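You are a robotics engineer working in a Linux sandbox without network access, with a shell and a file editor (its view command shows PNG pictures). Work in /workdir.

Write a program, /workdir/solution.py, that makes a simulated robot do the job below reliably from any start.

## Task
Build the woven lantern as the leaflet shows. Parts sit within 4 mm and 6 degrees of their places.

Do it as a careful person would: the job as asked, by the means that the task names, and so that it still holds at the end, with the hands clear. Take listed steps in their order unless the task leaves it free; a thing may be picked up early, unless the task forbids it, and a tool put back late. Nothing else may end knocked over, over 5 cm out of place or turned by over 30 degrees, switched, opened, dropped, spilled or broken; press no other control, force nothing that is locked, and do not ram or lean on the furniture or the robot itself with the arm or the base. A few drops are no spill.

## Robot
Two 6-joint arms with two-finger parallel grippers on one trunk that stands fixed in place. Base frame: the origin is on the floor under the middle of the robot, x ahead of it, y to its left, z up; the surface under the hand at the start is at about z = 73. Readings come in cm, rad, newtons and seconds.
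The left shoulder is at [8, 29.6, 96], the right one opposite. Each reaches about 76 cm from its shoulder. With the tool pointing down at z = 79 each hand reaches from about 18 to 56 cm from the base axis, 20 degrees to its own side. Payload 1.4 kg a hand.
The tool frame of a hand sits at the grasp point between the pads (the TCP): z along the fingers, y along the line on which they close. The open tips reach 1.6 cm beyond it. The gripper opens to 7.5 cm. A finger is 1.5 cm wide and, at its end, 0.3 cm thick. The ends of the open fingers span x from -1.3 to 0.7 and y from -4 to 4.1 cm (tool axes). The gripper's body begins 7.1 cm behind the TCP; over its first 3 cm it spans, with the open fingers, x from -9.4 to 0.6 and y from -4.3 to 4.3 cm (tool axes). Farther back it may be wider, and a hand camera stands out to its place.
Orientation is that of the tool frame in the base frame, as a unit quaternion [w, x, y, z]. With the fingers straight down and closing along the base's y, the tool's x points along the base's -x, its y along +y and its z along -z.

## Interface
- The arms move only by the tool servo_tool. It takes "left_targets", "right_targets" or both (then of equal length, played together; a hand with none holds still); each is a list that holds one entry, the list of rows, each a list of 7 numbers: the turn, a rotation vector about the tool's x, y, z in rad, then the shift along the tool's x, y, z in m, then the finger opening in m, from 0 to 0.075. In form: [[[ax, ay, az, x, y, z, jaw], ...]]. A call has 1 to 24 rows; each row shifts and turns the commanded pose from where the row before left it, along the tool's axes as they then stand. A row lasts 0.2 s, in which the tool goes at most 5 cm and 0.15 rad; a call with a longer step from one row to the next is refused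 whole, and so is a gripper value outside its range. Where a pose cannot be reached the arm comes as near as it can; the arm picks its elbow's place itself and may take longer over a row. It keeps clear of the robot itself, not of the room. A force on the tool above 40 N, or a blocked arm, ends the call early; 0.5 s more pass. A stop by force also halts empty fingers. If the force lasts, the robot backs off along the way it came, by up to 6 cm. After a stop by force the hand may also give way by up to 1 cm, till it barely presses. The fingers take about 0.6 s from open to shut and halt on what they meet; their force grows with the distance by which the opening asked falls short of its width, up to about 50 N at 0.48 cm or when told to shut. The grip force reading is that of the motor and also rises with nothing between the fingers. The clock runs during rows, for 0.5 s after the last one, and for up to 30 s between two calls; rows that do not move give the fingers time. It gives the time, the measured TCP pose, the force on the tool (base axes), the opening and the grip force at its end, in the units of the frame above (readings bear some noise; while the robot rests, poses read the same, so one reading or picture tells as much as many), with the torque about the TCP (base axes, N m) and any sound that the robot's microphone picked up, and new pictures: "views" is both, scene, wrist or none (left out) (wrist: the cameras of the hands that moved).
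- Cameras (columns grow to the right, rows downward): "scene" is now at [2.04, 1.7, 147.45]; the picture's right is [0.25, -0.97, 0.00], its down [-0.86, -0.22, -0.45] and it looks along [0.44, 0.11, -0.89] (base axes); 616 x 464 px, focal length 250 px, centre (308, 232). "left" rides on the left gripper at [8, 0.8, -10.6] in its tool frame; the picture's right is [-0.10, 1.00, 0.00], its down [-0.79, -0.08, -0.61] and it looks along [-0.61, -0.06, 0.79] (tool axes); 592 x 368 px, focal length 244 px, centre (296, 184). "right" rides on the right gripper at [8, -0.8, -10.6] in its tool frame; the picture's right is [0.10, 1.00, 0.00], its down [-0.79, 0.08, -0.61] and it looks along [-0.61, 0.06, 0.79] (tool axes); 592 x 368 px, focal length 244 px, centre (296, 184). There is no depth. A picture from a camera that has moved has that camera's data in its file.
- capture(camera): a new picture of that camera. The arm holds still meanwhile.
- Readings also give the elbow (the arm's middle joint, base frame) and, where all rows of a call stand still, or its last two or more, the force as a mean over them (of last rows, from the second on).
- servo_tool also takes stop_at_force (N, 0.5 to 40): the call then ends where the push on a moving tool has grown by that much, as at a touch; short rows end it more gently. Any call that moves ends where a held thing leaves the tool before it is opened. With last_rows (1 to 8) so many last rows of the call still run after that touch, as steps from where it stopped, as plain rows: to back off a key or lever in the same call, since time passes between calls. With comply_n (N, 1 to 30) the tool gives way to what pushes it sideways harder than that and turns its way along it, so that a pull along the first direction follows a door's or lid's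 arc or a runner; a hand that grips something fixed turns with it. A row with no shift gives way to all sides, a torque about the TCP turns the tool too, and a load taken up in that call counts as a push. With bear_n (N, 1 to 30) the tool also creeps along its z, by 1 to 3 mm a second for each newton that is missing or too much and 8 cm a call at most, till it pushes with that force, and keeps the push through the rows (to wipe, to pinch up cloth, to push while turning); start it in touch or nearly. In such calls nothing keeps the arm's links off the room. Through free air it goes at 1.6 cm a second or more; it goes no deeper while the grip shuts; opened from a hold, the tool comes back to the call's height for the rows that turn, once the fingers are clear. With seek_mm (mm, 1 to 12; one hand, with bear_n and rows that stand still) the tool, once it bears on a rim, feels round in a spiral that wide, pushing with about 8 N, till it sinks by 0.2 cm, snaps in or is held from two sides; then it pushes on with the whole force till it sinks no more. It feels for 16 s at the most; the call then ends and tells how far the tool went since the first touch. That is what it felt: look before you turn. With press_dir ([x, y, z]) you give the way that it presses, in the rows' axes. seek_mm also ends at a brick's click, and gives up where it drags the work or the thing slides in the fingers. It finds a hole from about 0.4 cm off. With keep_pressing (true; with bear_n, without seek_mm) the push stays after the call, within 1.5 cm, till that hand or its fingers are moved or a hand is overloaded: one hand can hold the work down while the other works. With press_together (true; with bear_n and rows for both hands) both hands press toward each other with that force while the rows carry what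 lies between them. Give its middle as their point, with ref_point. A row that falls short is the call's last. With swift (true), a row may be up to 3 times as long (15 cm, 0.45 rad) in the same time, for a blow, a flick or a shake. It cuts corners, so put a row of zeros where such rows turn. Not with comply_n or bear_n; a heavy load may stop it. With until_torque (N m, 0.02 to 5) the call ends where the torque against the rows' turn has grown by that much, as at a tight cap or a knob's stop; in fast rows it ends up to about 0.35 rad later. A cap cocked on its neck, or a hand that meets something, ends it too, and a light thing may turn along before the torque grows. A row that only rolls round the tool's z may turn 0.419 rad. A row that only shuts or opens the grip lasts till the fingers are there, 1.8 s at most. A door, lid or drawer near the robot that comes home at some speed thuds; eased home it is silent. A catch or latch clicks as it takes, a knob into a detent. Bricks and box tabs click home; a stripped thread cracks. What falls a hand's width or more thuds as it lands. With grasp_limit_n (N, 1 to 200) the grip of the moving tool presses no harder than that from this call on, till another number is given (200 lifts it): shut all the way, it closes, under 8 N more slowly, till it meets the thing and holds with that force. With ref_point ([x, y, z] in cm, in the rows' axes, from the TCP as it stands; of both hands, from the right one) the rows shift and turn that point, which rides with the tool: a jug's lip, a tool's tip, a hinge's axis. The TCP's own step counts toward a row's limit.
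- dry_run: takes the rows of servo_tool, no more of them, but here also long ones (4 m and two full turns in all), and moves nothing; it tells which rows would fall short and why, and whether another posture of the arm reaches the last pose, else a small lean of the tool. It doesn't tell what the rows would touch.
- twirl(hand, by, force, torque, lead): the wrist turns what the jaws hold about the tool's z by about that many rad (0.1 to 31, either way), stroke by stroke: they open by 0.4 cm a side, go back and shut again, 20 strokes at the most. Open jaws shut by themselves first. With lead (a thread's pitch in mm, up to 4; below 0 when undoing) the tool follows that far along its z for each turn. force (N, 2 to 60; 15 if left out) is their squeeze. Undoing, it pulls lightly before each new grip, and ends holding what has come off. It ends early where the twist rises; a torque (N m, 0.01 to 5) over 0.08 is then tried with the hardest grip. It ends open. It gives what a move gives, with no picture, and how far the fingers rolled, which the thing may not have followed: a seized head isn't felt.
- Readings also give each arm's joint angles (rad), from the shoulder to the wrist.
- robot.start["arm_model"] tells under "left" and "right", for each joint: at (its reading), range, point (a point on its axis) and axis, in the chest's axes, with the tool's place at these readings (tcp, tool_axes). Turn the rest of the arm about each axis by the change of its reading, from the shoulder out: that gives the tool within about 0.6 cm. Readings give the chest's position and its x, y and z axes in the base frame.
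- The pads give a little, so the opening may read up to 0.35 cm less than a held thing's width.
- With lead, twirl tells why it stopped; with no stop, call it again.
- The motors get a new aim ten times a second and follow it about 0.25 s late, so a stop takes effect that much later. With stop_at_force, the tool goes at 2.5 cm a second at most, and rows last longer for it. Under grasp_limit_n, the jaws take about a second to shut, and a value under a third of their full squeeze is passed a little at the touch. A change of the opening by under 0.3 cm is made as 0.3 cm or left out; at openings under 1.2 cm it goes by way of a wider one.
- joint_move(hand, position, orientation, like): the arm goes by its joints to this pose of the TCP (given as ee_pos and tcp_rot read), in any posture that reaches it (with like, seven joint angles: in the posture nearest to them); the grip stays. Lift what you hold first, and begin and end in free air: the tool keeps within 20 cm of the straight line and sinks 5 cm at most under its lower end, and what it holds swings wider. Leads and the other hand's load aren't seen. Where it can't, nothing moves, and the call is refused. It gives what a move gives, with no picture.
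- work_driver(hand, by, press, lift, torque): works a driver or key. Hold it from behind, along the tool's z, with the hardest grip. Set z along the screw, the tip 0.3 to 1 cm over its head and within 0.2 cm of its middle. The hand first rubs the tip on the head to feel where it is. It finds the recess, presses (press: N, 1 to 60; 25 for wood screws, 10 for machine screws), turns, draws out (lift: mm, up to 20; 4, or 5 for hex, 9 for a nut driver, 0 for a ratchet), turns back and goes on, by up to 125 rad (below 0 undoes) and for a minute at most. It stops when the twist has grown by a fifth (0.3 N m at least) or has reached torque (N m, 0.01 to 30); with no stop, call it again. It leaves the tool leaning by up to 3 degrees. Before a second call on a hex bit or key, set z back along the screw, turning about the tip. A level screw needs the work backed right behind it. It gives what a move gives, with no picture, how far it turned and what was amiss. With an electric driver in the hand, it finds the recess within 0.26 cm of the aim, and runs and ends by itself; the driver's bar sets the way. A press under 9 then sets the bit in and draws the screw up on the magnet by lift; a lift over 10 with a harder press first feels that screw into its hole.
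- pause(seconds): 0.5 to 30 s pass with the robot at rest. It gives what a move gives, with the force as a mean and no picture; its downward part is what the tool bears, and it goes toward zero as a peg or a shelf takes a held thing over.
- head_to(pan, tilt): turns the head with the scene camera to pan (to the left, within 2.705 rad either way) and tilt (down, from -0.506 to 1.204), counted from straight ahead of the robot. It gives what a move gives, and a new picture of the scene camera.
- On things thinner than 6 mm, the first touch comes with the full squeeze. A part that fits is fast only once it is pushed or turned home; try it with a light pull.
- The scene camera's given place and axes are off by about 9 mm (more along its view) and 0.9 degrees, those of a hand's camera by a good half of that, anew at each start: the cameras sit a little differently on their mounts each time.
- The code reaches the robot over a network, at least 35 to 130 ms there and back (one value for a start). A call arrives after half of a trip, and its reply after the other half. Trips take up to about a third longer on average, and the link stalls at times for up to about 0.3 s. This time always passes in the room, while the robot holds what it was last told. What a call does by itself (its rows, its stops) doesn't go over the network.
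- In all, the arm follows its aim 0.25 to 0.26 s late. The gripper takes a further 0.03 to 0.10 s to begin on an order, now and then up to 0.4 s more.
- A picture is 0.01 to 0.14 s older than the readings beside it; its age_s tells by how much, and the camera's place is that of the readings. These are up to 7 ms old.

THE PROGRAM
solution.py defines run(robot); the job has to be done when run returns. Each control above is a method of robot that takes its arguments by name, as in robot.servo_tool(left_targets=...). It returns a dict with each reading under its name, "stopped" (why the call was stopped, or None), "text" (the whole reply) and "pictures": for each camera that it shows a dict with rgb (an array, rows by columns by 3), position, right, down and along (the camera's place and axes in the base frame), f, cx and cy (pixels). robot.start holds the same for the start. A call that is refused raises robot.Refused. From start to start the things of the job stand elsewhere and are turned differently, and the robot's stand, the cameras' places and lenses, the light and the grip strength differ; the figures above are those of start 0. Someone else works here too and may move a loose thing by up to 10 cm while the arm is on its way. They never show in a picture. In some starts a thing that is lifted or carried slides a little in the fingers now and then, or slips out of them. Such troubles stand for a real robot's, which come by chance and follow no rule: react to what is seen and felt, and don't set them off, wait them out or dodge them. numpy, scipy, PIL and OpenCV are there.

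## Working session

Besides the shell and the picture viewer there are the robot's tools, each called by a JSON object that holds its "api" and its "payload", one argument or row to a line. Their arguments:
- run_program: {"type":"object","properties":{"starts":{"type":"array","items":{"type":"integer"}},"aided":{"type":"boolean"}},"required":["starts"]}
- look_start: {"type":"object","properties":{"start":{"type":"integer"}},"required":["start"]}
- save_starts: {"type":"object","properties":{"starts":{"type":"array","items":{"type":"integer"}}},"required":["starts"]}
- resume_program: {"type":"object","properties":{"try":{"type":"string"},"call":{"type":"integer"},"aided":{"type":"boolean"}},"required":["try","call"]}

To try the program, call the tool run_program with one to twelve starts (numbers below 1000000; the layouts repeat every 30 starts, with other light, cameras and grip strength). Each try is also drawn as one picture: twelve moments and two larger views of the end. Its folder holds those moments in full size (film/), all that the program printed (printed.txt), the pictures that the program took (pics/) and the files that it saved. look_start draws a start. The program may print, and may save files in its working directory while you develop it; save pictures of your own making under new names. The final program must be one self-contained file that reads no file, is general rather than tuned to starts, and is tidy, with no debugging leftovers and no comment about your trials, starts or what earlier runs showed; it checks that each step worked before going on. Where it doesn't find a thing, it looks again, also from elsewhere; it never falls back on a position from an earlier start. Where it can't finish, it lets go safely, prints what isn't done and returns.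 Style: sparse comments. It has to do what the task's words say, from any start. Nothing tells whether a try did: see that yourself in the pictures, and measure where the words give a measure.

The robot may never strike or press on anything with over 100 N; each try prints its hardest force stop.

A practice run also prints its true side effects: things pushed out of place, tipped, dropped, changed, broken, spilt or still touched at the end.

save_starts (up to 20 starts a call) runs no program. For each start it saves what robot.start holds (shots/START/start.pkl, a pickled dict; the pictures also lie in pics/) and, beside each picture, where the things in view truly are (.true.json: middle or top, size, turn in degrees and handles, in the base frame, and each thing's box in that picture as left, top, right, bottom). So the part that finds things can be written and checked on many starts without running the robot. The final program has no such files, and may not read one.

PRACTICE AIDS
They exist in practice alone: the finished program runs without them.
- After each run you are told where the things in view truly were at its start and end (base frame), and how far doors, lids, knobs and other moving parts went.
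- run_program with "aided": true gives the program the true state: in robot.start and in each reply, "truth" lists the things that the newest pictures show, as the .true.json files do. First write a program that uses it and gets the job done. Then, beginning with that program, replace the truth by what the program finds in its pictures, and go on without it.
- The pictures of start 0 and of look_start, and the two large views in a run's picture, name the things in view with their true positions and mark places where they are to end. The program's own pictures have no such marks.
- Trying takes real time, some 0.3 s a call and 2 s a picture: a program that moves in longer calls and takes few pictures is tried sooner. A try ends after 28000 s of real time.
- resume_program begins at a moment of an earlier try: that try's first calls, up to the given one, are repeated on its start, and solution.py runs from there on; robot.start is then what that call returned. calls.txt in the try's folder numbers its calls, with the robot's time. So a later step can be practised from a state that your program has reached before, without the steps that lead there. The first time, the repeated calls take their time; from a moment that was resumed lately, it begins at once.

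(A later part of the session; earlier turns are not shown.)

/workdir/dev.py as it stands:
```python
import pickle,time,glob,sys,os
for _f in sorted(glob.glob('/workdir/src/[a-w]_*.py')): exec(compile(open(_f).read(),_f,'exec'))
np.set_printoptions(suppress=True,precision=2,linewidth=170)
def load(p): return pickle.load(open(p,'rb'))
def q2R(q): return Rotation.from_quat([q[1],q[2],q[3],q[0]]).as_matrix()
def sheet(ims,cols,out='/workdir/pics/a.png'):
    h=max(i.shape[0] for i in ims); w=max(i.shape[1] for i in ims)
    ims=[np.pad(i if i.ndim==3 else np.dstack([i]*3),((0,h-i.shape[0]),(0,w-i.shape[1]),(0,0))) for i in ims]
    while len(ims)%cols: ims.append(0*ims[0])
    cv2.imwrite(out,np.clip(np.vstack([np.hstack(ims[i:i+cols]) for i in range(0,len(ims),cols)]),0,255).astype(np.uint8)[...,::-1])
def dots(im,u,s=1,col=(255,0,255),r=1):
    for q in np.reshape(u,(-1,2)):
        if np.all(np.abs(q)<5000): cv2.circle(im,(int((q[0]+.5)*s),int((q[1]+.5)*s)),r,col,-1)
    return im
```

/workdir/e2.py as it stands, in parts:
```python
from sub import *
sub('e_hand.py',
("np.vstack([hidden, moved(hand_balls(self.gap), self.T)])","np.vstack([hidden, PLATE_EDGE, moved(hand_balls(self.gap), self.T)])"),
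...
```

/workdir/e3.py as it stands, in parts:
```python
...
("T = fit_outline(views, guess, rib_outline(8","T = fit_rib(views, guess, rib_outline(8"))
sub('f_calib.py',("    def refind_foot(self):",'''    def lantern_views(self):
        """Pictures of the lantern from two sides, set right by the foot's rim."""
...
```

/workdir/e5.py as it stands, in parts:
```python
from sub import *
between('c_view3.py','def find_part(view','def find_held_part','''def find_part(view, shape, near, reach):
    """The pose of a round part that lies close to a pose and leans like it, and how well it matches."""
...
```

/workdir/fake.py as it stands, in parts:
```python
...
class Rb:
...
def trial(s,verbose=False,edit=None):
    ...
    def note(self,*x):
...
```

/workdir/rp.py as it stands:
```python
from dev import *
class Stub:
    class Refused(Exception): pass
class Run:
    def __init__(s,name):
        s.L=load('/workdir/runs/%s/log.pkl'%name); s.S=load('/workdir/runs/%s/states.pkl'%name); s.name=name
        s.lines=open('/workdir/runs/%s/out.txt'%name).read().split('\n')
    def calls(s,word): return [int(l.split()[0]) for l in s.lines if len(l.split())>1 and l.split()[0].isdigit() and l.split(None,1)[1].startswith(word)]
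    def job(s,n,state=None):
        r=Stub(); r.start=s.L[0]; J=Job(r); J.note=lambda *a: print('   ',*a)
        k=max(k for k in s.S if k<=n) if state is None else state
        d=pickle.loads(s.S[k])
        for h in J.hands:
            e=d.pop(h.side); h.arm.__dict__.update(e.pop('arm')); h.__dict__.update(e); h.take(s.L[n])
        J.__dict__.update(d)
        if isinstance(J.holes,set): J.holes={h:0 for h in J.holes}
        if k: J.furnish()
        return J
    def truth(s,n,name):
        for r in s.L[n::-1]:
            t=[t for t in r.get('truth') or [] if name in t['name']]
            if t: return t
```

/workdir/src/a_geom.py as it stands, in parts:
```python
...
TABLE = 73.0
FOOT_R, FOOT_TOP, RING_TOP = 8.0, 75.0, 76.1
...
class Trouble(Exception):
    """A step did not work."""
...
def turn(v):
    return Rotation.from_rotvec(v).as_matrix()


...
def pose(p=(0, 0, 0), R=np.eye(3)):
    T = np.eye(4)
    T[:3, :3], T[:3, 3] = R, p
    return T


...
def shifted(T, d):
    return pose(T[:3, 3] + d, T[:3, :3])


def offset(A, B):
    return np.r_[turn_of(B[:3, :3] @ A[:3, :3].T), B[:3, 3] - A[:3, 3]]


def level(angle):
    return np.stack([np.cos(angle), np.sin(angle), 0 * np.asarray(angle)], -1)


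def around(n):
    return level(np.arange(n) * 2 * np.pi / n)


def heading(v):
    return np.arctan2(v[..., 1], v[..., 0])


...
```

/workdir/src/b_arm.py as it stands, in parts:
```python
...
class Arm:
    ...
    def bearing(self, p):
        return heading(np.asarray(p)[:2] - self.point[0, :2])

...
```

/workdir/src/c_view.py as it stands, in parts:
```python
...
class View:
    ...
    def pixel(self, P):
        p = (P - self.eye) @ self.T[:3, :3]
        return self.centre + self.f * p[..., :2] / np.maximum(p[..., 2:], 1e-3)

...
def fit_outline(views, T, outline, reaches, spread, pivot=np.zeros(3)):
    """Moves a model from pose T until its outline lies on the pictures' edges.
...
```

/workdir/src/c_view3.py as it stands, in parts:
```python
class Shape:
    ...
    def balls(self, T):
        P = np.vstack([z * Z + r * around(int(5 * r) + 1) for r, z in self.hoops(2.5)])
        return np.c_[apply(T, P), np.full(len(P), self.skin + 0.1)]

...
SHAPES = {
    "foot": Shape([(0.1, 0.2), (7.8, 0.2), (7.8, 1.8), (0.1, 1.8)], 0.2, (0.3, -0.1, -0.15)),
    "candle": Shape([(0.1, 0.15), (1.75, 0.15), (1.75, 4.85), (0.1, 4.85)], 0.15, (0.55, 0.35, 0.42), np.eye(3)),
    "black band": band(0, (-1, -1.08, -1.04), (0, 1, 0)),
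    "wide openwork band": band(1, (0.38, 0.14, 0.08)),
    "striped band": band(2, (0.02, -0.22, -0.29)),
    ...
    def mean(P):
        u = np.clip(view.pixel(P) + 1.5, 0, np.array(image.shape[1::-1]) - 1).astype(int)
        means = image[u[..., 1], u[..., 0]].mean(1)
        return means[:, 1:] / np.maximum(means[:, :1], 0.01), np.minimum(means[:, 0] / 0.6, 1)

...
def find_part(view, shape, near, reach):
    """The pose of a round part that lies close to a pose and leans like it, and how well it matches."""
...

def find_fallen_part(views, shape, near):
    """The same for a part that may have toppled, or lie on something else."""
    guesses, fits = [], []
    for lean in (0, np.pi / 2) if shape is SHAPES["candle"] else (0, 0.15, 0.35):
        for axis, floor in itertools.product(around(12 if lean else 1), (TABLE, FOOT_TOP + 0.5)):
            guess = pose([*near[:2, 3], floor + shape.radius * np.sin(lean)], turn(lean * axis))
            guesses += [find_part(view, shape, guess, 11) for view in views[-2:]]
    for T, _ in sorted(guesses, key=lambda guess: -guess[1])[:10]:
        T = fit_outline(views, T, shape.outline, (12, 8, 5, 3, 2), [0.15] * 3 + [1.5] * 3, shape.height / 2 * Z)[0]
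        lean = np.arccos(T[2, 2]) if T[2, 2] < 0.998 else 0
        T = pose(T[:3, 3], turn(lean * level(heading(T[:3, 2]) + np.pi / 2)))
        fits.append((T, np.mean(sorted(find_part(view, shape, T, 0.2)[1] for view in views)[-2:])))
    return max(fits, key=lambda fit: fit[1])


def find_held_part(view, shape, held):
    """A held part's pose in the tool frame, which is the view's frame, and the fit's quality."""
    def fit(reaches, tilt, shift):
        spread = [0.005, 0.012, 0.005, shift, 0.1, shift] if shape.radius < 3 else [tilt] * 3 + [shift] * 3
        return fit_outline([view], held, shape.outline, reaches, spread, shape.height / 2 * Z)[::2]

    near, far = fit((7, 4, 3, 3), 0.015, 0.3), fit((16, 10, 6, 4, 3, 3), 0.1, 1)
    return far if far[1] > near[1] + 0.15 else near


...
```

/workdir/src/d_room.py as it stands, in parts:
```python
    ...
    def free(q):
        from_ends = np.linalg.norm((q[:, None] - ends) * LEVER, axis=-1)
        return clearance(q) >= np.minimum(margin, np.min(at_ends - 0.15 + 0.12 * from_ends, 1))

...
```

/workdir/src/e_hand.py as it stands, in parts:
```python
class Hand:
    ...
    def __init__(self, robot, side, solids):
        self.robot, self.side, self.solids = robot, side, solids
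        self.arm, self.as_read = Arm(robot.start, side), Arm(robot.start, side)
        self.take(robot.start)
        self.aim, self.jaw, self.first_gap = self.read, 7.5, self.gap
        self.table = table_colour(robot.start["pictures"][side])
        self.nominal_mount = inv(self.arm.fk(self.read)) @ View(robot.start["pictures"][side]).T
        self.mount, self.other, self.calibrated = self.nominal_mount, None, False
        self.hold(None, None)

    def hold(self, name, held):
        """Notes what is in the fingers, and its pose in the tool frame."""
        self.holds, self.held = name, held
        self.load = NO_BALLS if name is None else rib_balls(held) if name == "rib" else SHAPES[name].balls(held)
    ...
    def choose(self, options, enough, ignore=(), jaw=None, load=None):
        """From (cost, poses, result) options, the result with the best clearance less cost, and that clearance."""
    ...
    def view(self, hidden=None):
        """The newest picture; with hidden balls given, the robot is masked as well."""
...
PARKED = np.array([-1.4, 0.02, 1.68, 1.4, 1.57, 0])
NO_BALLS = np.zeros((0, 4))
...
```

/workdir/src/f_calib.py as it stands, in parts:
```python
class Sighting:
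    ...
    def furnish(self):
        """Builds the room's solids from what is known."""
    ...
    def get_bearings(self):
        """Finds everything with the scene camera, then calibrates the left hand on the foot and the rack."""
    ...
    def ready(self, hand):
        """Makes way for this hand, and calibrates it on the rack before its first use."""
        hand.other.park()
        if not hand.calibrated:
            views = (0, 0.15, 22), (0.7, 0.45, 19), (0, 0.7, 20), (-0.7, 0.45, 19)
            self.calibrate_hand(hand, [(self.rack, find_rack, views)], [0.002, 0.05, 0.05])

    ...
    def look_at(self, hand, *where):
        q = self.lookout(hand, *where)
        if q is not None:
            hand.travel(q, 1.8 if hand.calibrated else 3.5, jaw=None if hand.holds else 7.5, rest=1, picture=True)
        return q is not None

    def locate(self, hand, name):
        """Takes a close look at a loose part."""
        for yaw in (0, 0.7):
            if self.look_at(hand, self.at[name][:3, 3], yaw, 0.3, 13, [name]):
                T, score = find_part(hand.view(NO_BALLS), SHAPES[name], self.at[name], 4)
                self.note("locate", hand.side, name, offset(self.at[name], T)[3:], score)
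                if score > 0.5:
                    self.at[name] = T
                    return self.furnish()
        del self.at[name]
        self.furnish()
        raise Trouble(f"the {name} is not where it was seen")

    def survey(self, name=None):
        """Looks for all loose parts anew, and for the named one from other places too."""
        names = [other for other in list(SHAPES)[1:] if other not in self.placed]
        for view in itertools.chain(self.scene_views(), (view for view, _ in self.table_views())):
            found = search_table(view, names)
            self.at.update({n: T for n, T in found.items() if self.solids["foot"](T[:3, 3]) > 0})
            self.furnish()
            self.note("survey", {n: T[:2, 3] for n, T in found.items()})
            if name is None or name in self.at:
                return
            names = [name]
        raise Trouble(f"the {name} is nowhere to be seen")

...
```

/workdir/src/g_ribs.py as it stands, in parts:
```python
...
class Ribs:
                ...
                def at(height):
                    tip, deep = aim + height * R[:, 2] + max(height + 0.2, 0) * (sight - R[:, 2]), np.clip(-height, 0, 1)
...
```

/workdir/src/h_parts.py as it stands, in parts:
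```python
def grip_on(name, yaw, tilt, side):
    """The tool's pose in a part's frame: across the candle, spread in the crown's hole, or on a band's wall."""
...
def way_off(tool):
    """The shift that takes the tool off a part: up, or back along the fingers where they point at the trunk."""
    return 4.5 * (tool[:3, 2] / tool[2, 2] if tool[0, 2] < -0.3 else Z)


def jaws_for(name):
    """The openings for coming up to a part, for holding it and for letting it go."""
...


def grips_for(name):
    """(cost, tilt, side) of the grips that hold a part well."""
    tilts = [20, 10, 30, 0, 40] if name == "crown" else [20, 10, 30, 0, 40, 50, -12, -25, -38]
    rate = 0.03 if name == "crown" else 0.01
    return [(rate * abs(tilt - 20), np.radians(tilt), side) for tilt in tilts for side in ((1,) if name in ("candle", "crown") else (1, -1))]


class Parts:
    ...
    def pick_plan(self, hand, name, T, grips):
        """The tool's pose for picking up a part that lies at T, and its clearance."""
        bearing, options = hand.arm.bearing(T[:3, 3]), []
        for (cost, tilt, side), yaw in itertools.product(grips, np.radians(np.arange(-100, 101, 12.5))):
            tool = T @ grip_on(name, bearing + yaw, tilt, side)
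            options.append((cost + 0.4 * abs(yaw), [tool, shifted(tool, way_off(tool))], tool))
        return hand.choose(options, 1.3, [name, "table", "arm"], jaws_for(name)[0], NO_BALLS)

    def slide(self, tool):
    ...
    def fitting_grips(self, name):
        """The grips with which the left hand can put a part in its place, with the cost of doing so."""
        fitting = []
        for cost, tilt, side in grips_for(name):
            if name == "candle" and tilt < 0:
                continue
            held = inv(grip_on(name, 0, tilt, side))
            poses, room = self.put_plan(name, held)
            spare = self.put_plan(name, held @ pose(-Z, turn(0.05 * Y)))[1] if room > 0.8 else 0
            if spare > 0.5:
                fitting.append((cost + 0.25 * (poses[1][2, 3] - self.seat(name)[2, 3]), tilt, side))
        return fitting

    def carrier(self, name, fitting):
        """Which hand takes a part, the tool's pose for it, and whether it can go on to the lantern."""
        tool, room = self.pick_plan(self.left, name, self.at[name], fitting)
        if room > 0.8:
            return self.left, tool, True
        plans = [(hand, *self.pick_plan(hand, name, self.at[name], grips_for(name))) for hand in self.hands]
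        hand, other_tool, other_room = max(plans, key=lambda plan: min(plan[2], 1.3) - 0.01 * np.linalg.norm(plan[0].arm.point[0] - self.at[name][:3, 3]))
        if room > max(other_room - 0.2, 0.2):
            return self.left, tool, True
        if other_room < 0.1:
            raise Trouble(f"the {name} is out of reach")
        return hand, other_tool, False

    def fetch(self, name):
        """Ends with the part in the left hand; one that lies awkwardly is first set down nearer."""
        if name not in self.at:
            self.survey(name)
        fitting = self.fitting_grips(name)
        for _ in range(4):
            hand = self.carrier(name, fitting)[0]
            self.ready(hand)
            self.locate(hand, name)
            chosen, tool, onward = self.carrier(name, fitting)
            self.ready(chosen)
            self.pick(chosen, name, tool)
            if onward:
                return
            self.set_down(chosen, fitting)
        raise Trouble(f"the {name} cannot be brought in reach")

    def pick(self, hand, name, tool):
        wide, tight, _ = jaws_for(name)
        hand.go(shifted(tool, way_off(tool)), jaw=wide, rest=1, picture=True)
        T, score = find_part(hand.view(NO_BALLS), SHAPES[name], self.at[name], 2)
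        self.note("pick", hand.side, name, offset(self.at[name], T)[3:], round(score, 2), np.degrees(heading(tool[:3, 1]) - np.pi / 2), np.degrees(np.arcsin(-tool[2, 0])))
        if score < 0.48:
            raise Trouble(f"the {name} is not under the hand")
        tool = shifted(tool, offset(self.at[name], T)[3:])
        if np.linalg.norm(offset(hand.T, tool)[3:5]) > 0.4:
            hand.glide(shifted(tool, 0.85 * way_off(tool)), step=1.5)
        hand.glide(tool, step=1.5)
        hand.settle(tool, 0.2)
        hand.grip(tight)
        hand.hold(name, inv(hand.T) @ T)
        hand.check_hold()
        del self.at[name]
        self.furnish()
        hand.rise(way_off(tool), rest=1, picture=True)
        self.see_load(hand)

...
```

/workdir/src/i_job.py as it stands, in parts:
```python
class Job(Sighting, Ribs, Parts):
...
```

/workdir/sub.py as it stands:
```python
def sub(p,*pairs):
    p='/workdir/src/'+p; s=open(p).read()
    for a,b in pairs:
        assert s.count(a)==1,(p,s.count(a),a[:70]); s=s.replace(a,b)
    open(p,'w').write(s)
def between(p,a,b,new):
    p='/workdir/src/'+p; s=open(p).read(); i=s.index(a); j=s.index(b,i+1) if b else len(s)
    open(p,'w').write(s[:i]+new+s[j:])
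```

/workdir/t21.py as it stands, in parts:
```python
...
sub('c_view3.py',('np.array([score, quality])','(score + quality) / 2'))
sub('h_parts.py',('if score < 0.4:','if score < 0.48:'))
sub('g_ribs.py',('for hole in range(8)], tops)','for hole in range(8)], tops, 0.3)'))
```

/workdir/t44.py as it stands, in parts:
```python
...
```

View /workdir/pics/a.png

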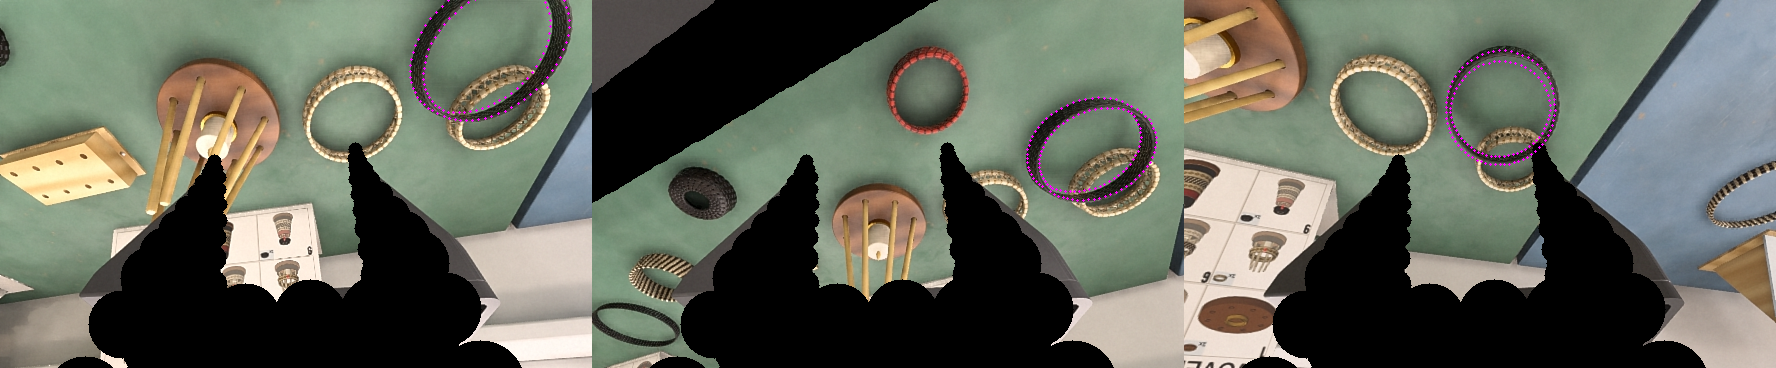

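```bash
cd /workdir && cat > e6.py <<'EOF'
from sub import *
between('c_view3.py','        lean = np.arccos(T[2, 2])','def find_held_part','''        lean = np.arccos(T[2, 2]) if T[2, 2] < 0.998 else 0
        T[2, 3] = max(T[2, 3], TABLE + shape.radius * np.sin(lean))
        T[:3, :3] = turn(lean * level(heading(T[:3, 2]) + np.pi / 2))
        poses, scores = zip(*(find_part(view, shape, T, 0.2) for view in views))
        fits.append((poses[np.argmax(scores)], np.mean(sorted(scores)[-2:])))
    return max(fits, key=lambda fit: fit[1])


''')
between('f_calib.py','    def locate(self','    def survey(','''    def locate(self, hand, name):
        """Takes a close look at a loose part, and further looks if it does not lie as it should."""
        near, views, score = self.at[name], [], 0
        for yaw, distance in ((0, 13), (0.8, 20), (-0.8, 20)):
            if score < 0.6 and self.look_at(hand, near[:3, 3], yaw, 0.3, distance, [name]):
                views.append(hand.view(NO_BALLS))
                T, score = find_part(views[-1], SHAPES[name], near, 4)
                self.note("locate", hand.side, name, offset(near, T)[3:], score)
        if score < 0.6 and views:
            T, score = find_fallen_part(views, SHAPES[name], near)
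            self.note("fallen", name, T[:3, 3], T[:3, 2], score)
        del self.at[name]
        if score > 0.52:
            self.at[name] = T
        self.furnish()
        return name in self.at

''')
sub('f_calib.py',("self.at.update({n: T for n, T in found.items() if self.solids[\"foot\"](T[:3, 3]) > 0})",
 "free = lambda T: min(self.solids[thing](T[:3, 3] + Z) for thing in (\"foot\", \"block\", \"leaflet\")) > 0\n            self.at.update({other: T for other, T in found.items() if free(T)})"))
sub('e_hand.py',('''        self.hold(None, None)

    def hold(self, name, held):
        """Notes what is in the fingers, and its pose in the tool frame."""
''','''        self.holds, self.left_at = None, {}
        self.hold(None, None)

    def hold(self, name, held):
        """Notes what is in the fingers, and its pose in the tool frame; or where it has left them."""
        if self.holds and not name:
            self.left_at[self.holds] = pose([*(self.T @ self.held)[:2, 3], TABLE])
'''))
sub('h_parts.py',
('''    tilts = [20, 10, 30, 0, 40] if name == "crown" else [20, 10, 30, 0, 40, 50, -12, -25, -38]
    rate = 0.03 if name == "crown" else 0.01
    return [(rate * abs(tilt - 20), np.radians(tilt), side) for tilt in tilts for side in ((1,) if name in ("candle", "crown") else (1, -1))]
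''','''    tilts = [20, 10, 30, 0, 40] + (name != "crown") * [50, -12, -25, -38] + (name == "candle") * [55, 59, -45]
    rate, sides = 0.03 if name == "crown" else 0.01, (1, -1) if "band" in name else (1,)
    return [(rate * abs(tilt - 20), np.radians(tilt), side) for tilt in tilts for side in sides]
'''),
('''        bearing, options = hand.arm.bearing(T[:3, 3]), []
        for (cost, tilt, side), yaw in itertools.product(grips, np.radians(np.arange(-100, 101, 12.5))):
            tool = T @ grip_on(name, bearing + yaw, tilt, side)
            options.append((cost + 0.4 * abs(yaw), [tool, shifted(tool, way_off(tool))], tool))
        return hand.choose(options, 1.3, [name, "table", "arm"], jaws_for(name)[0], NO_BALLS)
''','''        toppled, options = T[2, 2] < 0.5, []
        ahead = heading(T[2, :3]) if toppled else hand.arm.bearing(T[:3, 3])
        for cost, tilt, side in grips:
            for yaw in [np.pi * (tilt > 0)] if toppled else np.radians(np.arange(-100, 101, 12.5)):
                tool = T @ grip_on(name, ahead + yaw, tilt, side)
                options.append((cost + 0.4 * abs(yaw) * (not toppled), [tool, shifted(tool, way_off(tool))], tool))
        return hand.choose(options, 1.3, [name, "arm"] + ["table"] * (not toppled), jaws_for(name)[0], NO_BALLS)
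'''),
('if name == "candle" and tilt < 0:','if name == "candle" and not 0 <= tilt < 0.9:'),
('''        if other_room < 0.1:
            raise Trouble(f"the {name} is out of reach")
        return hand, other_tool, False
''','''        return hand, other_tool if other_room > 0.1 else None, False
'''),
('''        if name not in self.at:
            self.survey(name)
        fitting = self.fitting_grips(name)
        for _ in range(4):
            hand = self.carrier(name, fitting)[0]
            self.ready(hand)
            self.locate(hand, name)
            chosen, tool, onward = self.carrier(name, fitting)
            self.ready(chosen)
''','''        fitting = self.fitting_grips(name)
        for hand in self.hands:
            if name in hand.left_at:
                self.at.setdefault(name, hand.left_at.pop(name))
        for _ in range(5):
            if name not in self.at:
                self.survey(name)
            hand = self.carrier(name, fitting)[0]
            self.ready(hand)
            if not self.locate(hand, name):
                continue
            chosen, tool, onward = self.carrier(name, fitting)
            if tool is None:
                raise Trouble(f"the {name} is out of reach")
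            self.ready(chosen)
'''),
('''raise Trouble(f"the {name} cannot be brought in reach")''','''raise Trouble(f"the {name} cannot be got hold of")'''),
('if score < 0.48:','if score < 0.35:'))
EOF
python3 e6.py; python3 t44.py; cat fake.py; cat t41.py
```

```text
392 [483.  55.] 36.0
395 [495. 154.] 43.0
400 [314. 112.] 32.0
401 [245. 211.] 40.0
409 [79. 85.] 39.0
[41.11 45.84 75.72] [-0.18 -0.14  0.97] 0.9020024017693314 18.119727611541748 [np.float64(0.35), np.float64(0.37), np.float64(0.25)]
# kinematic dry run of the whole job on true layouts
import sys
from dev import *
import dev
A=load('lays.pkl'); G=dev.__dict__
LEAF=load('leaf.pkl')
class Rb:
    Refused=KeyError
def trial(s,verbose=False,edit=None):
    rb=Rb(); rb.start=load(f'shots/{s}/start.pkl'); a=A[s]; ev=[]; worst=[9]
    def note(self,*x):
        if verbose: print(*x)
        if x[0]=='TROUBLE': ev.append('!%s'%x[2])
        if x[0]=='set down': ev.append('ferry-%s-%s(%d,%d)'%(x[1][0],x[2][:4],*x[3][:2]))
        if x[0]=='push' and x[4]<0.6: ev.append('P%s%.1f'%(x[1][:2],x[4]))
        if x[0]=='straighten': ev.append('S%.1f'%x[4])
        if x[0]=='offer': ev.append('H')
        if x[0]=='slide': ev.append('%.1f'%x[2])
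        if x[0]=='over' and x[2]<0.5: ev.append('tight%.1f'%x[2])
        if x[0]=='pick' and (abs(x[6]-20)>15): ev.append('%s:t%d'%(x[2][:4],x[6]))
    Job.note=note
    def play(self,aims,jaw=None,**k):
        if jaw is not None: self.jaw=jaw; self.gap={0:.6*(not k.get('margin',0) and not len(aims)),3.2:2.5}.get(jaw,jaw)
        if len(aims): self.read=self.aim=np.array(aims[-1])
    Hand.play=play; Hand.view=lambda s,h=None:None
    G['find_part']=lambda v,sh,T,r:(T,1); G['find_held_part']=lambda v,sh,T:(T,1); G['find_standing_rib']=lambda v,T,r=0:(T,2)
    G['find_held_rib']=lambda v,t,h:(h,1,True); G['find_hole']=lambda v,h:(h,1); G['find_offered_rib']=lambda v,T:(T,2); G['fit_outline']=lambda v,T,*x:(T,0,1)
    rng=np.random.default_rng(s); cnt={}
    def anchor(views,foot,sc):
        if 'v' not in cnt:
            cnt['v']=1; d=[v-foot[:3,3] for v in views]; ev.append('V(%s)'%','.join('%d/%d/%d'%(np.degrees(heading(-x)),np.degrees(np.arccos(unit(x)[2])),np.linalg.norm(x)) for x in d))
        return foot,1
    G['anchor']=anchor; Hand.view=lambda s,h=None:(s.T@s.mount)[:3,3]
    def stacked(views,shape,seat,others):
        k=round(seat[2,3]); cnt[k]=cnt.get(k,0)+1
        return (0.35*level(rng.uniform(0,7)) if cnt[k]<4 else np.zeros(3)),1
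    G['find_stacked_part']=stacked
    def tops(view,foot,exp):
        cnt['t']=cnt.get('t',0)+1; sl=rng.uniform(.3,.6,8)*rng.choice([-1,1],8)*(cnt['t']==9); o=around(8)@foot[:3,:3].T
        P=np.r_[foot[:2,3],RIB_TOP]+2.65*o+sl[:,None]*np.cross(Z,o); return {h:P[h] for h in sorted(exp)}
    G['find_rib_tops']=tops
    def cal(self,hand,marks,doubt):
        n=0
        for T,_,views in marks:
            for v in views: n+=not self.look_at(hand,T[:3,3],*v)
        if n: ev.append('nolook%d'%n)
        hand.calibrated=True; return [m[0] for m in marks]
    Job.calibrate_hand=cal
    def bear(self):
        for h in self.hands: h.park()
        self.foot=pose([*a['foot']['centre'][:2],75],turn(np.radians(a['foot']['yaw'])*Z)); self.rack=pose([*a['ribs'].mean(0),RACK_TOP]); self.leaflet=LEAF[s]
        self.at={n:pose([*(a[n]['centre'][:2] if n in a else (26,68)),73]) for n in list(SHAPES)[1:]}
        if edit: edit(self)
        self.furnish()
        self.calibrate_hand(self.left,[(self.foot,0,((0, 0, 17), (0.7, 0.35, 14), (0, 0.6, 16), (-0.7, 0.35, 14))),(self.rack,0,((0, 0.3, 20), (0.5, 0.6, 19)))],0)
    Job.get_bearings=bear
    Job.see_load=lambda s,h:None; Job.candle_stands=lambda s:True
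    def rec(self): raise SystemError
    Job.recover=rec
    t=time.time(); J=Job(rb)
    try: J.build()
    except SystemError: ev.append('FAIL holes=%d placed=%d'%(len(J.holes),len(J.placed)))
    out=' '.join(ev)
    for k in range(8,1,-1): out=out.replace('H '*k,'H%d '%k)
    print(s,out,'%ds'%(time.time()-t),flush=True); return J
if __name__=='__main__':
    for s in sys.argv[1:]: trial(int(s.strip('v')),'v' in s)
# kinematic test of stray pick-up + hand-over on random lying ribs
import fake
from fake import *
s=int(sys.argv[1]); rng=np.random.default_rng(s)
def build(J):
    J.get_bearings(); J.placed=['candle']; del J.at['candle']; J.holes={0:0,1:0,7:0,2:0}; J.slots={4,5,6}; J.furnish(); J.right.calibrated=True
    for k in range(12):
        while True:
            on=k%4==3
            c=J.foot[:3,3]+rng.uniform(3,6)*level(rng.uniform(0,7))+.4*Z if on else np.array([rng.uniform(20,60),rng.uniform(-25,45),73.4]); d=level(rng.uniform(0,7)); rib=upright(c-9.05*d,c+9.05*d)
            if min(so(rib_balls(rib)[:,:3]).min() for n,so in J.solids.items() if not(on and n=="foot"))>0.35: break
        G['search_lying_rib']=lambda v,sp,r:(0.7*(np.linalg.norm(sp-c)<r),np.array([c-9*d,c+9*d])); G['find_lying_rib']=lambda v,n:(rib,.7)
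        out=[]; Job.note=lambda s,*x: out.append('%s %.1f'%(x[1][0],x[3])) if x[0]=='stray' else out.append('H') if x[0]=='offer' else 0
        t=time.time()
        try:
            ok=J.fetch_stray(None)
            if ok:
                if J.left.holds: J.hand_over(J.left)
                J.hand_over(J.right)
                if k%4==0: J.lay_down_rib(J.left); out.append('laid')
        except Trouble as e: ok=e
        for h in J.hands: h.hold(None,None); h.read=h.aim=PARKED
        print(s,c,np.degrees(heading(d)).round(),ok,out[:6],'%ds'%(time.time()-t),flush=True)
Job.build=build
trial(s)
```

```bash
cd /workdir && cat > t45.py <<'EOF'
from rp import *
R=Run('031_start66')
V={n:R.job(n).left.view(NO_BALLS) for n in range(389,411) if 'left' in R.L[n]['pictures']}
def near(c):
    o=sorted((np.linalg.norm((v.pixel(c)-[296,130])*[1,2])+5*np.linalg.norm(v.eye-c),n) for n,v in V.items()); return [V[n] for _,n in o[:3]]
for c,names in (([46,30.7,74.5],['wide openwork band','narrow openwork band','striped band','candle']),([24.8,28.6,74.5],['red band','narrow openwork band','crown']),([24,-9.2,74.3],['crown','red band','black band'])):
    vs=near(np.array(c))
    for name in names:
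        T,s=find_fallen_part(vs,SHAPES[name],pose([c[0]+3,c[1]-3,73])); print(c,name,T[:3,3],T[:3,2],round(s,2),flush=True)
EOF
python3 t45.py
```

```text
[46, 30.7, 74.5] wide openwork band [45.35 31.37 73.03] [ 0.05 -0.06  1.  ] 0.89
[46, 30.7, 74.5] narrow openwork band [44.14 31.08 74.72] [-0.12 -0.06  0.99] 0.6
[46, 30.7, 74.5] striped band [44.48 31.8  74.47] [-0.01 -0.07  1.  ] 0.78
[46, 30.7, 74.5] candle [46.42 36.43 75.1 ] [ 0.04 -0.97 -0.23] 0.42
[24.8, 28.6, 74.5] red band [24.26 29.15 72.8 ] [0. 0. 1.] 0.88
[24.8, 28.6, 74.5] narrow openwork band [24.24 28.58 72.84] [-0.  0.  1.] 0.32
[24.8, 28.6, 74.5] crown [24.86 29.13 73.85] [ 0.08 -0.08  0.99] 0.56
[24, -9.2, 74.3] crown [23.95 -9.31 73.5 ] [-0.  0.  1.] 0.99
[24, -9.2, 74.3] red band [13.8  -2.24 73.77] [ 0.07 -0.13  0.99] -0.0
[24, -9.2, 74.3] black band [20.38 -8.15 75.76] [ 0.2  -0.33  0.92] 0.27
```

```bash
cd /workdir && cat > e7.py <<'EOF'
from sub import *
between('c_view3.py','def find_fallen_part','def find_held_part','''def find_fallen_part(views, shape, near, taken):
    """The same for a part that may have toppled or lie on something; other parts lie at the taken places."""
    guesses, fits = [], [(near, 0)]
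    for lean in (0, np.pi / 2) if shape is SHAPES["candle"] else (0, 0.15, 0.35):
        for axis, floor in itertools.product(around(12 if lean else 1), (TABLE, FOOT_TOP + 0.5)):
            guess = pose([*near[:2, 3], floor + shape.radius * np.sin(lean)], turn(lean * axis))
            guesses += [find_part(view, shape, guess, 11) for view in views[-2:]]
    free = lambda T: all(np.linalg.norm((T - other)[:2, 3]) > 3.5 for other in taken)
    for T, _ in sorted(guesses, key=lambda guess: -guess[1] * free(guess[0]))[:10]:
        T = fit_outline(views, T, shape.outline, (12, 8, 5, 3, 2), [0.15] * 3 + [1.5] * 3, shape.height / 2 * Z)[0]
        lean = np.arccos(T[2, 2]) if T[2, 2] < 0.995 else 0
        T[2, 3] = max(T[2, 3], TABLE + shape.radius * np.sin(lean))
        T[:3, :3] = turn(lean * level(heading(T[:3, 2]) + np.pi / 2))
        poses, scores = zip(*(find_part(view, shape, T, 0.2) for view in views))
        fits.append((poses[np.argmax(scores)], free(T) * np.mean(sorted(scores)[-2:])))
    return max(fits, key=lambda fit: fit[1])


''')
sub('f_calib.py',('''        if score < 0.6 and views:
            T, score = find_fallen_part(views, SHAPES[name], near)
            self.note("fallen", name, T[:3, 3], T[:3, 2], score)
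        del self.at[name]
''','''        del self.at[name]
        if score < 0.6 and views:
            taken = [*self.at.values(), *map(self.seat, self.placed)]
            T, score = find_fallen_part(views, SHAPES[name], near, taken)
            self.note("fallen", name, T[:3, 3], T[:3, 2], score)
'''))
EOF
python3 e7.py; cat > t46.py <<'EOF'
# kinematic test: toppled candle at random places
import fake
from fake import *
s=int(sys.argv[1]); rng=np.random.default_rng(s)
def build(J):
    J.get_bearings(); J.right.calibrated=True; home=J.at.pop('candle')[:3,3]; res=[]
    for k in range(14):
        J.at.pop('candle',0); J.furnish()
        while True:
            c=(home if k%2 else home+rng.uniform(0,1)*(J.foot[:3,3]-home))*[1,1,0]+rng.normal(size=3)*[4,4,0]+74.9*Z; a=rng.uniform(0,7)
            if np.linalg.norm((c-J.foot[:3,3])[:2])<6: c[2]+=3.1
            R=turn(np.pi/2*level(a)); T=pose(c-2.5*R[:,2],R); B=SHAPES['candle'].balls(T)
            if min((so(B[:,:3])-B[:,3]).min() for n,so in J.solids.items())>-0.15 and c[0]>17: break
        J.at['candle']=T; J.furnish(); out=[]
        Job.note=lambda s,*x: out.append(x[0][:3]+x[1][0]) if x[0] in('pick','set down') else 0
        try: J.fetch('candle'); ok='ok'
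        except Trouble as e: ok=e
        for h in J.hands: h.hold(None,None); h.read=h.aim=PARKED; h.left_at={}
        print(s,c.round(),np.degrees(heading(R[:,2])).round(),ok,*out,flush=True)
Job.build=build
trial(s)
EOF
(python3 t46.py 13 > /tmp/a.txt 2>&1 & python3 t46.py 6 > /tmp/b.txt 2>&1; wait); cat /tmp/a.txt /tmp/b.txt
```

```text
13 [33. 21. 75.] -59.0 ok picr setr picl
13 [41.  6. 75.] -57.0 the candle is out of reach
13 [51. 19. 78.] 150.0 ok picl setl picl
13 [35. 10. 75.] 131.0 ok picl setl picl
13 [45. 14. 78.] -154.0 ok picl setl picl
13 [41.  9. 75.] 175.0 ok picl setl picl
13 [45.  5. 75.] -78.0 the candle is out of reach
13 [42.  6. 75.] 172.0 ok picl setl picl
13 [41. 17. 78.] -75.0 ok picr setr picl
13 [37. 12. 75.] -54.0 the candle is out of reach
13 [45. 17. 78.] 60.0 the candle cannot be got hold of picl setl picl setl picl setl picl setl picl setl
13 [41. -3. 75.] 93.0 the candle is out of reach
13 [47.  5. 75.] 120.0 ok picl setl picl
13 [38.  1. 75.] 53.0 ok picl setl picl
13  25s
6 [42.  2. 75.] -180.0 the candle is out of reach
6 [29. 13. 75.] -118.0 ok picl
6 [42.  9. 78.] -145.0 ok picl
6 [28.  6. 75.] -34.0 ok picr setr picl
6 [38. 14. 78.] -94.0 the candle cannot be got hold of picr setr picl setl picl setl picl setl picl setl
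6 [31. 11. 75.] 21.0 the candle is out of reach
6 [38. 16. 78.] -64.0 ok picr setr picl
6 [21. 15. 75.] -30.0 ok picl setl picl
6 [25.  6. 75.] 91.0 ok picl setl picl
6 [25. 13. 75.] 163.0 the candle is out of reach
6 [43.  8. 78.] -54.0 ok picr setr picl
6 [29. 13. 75.] -102.0 ok picl
6 [30. 11. 75.] -115.0 ok picl
6 [25. 17. 75.] -100.0 ok picl
6  34s
```

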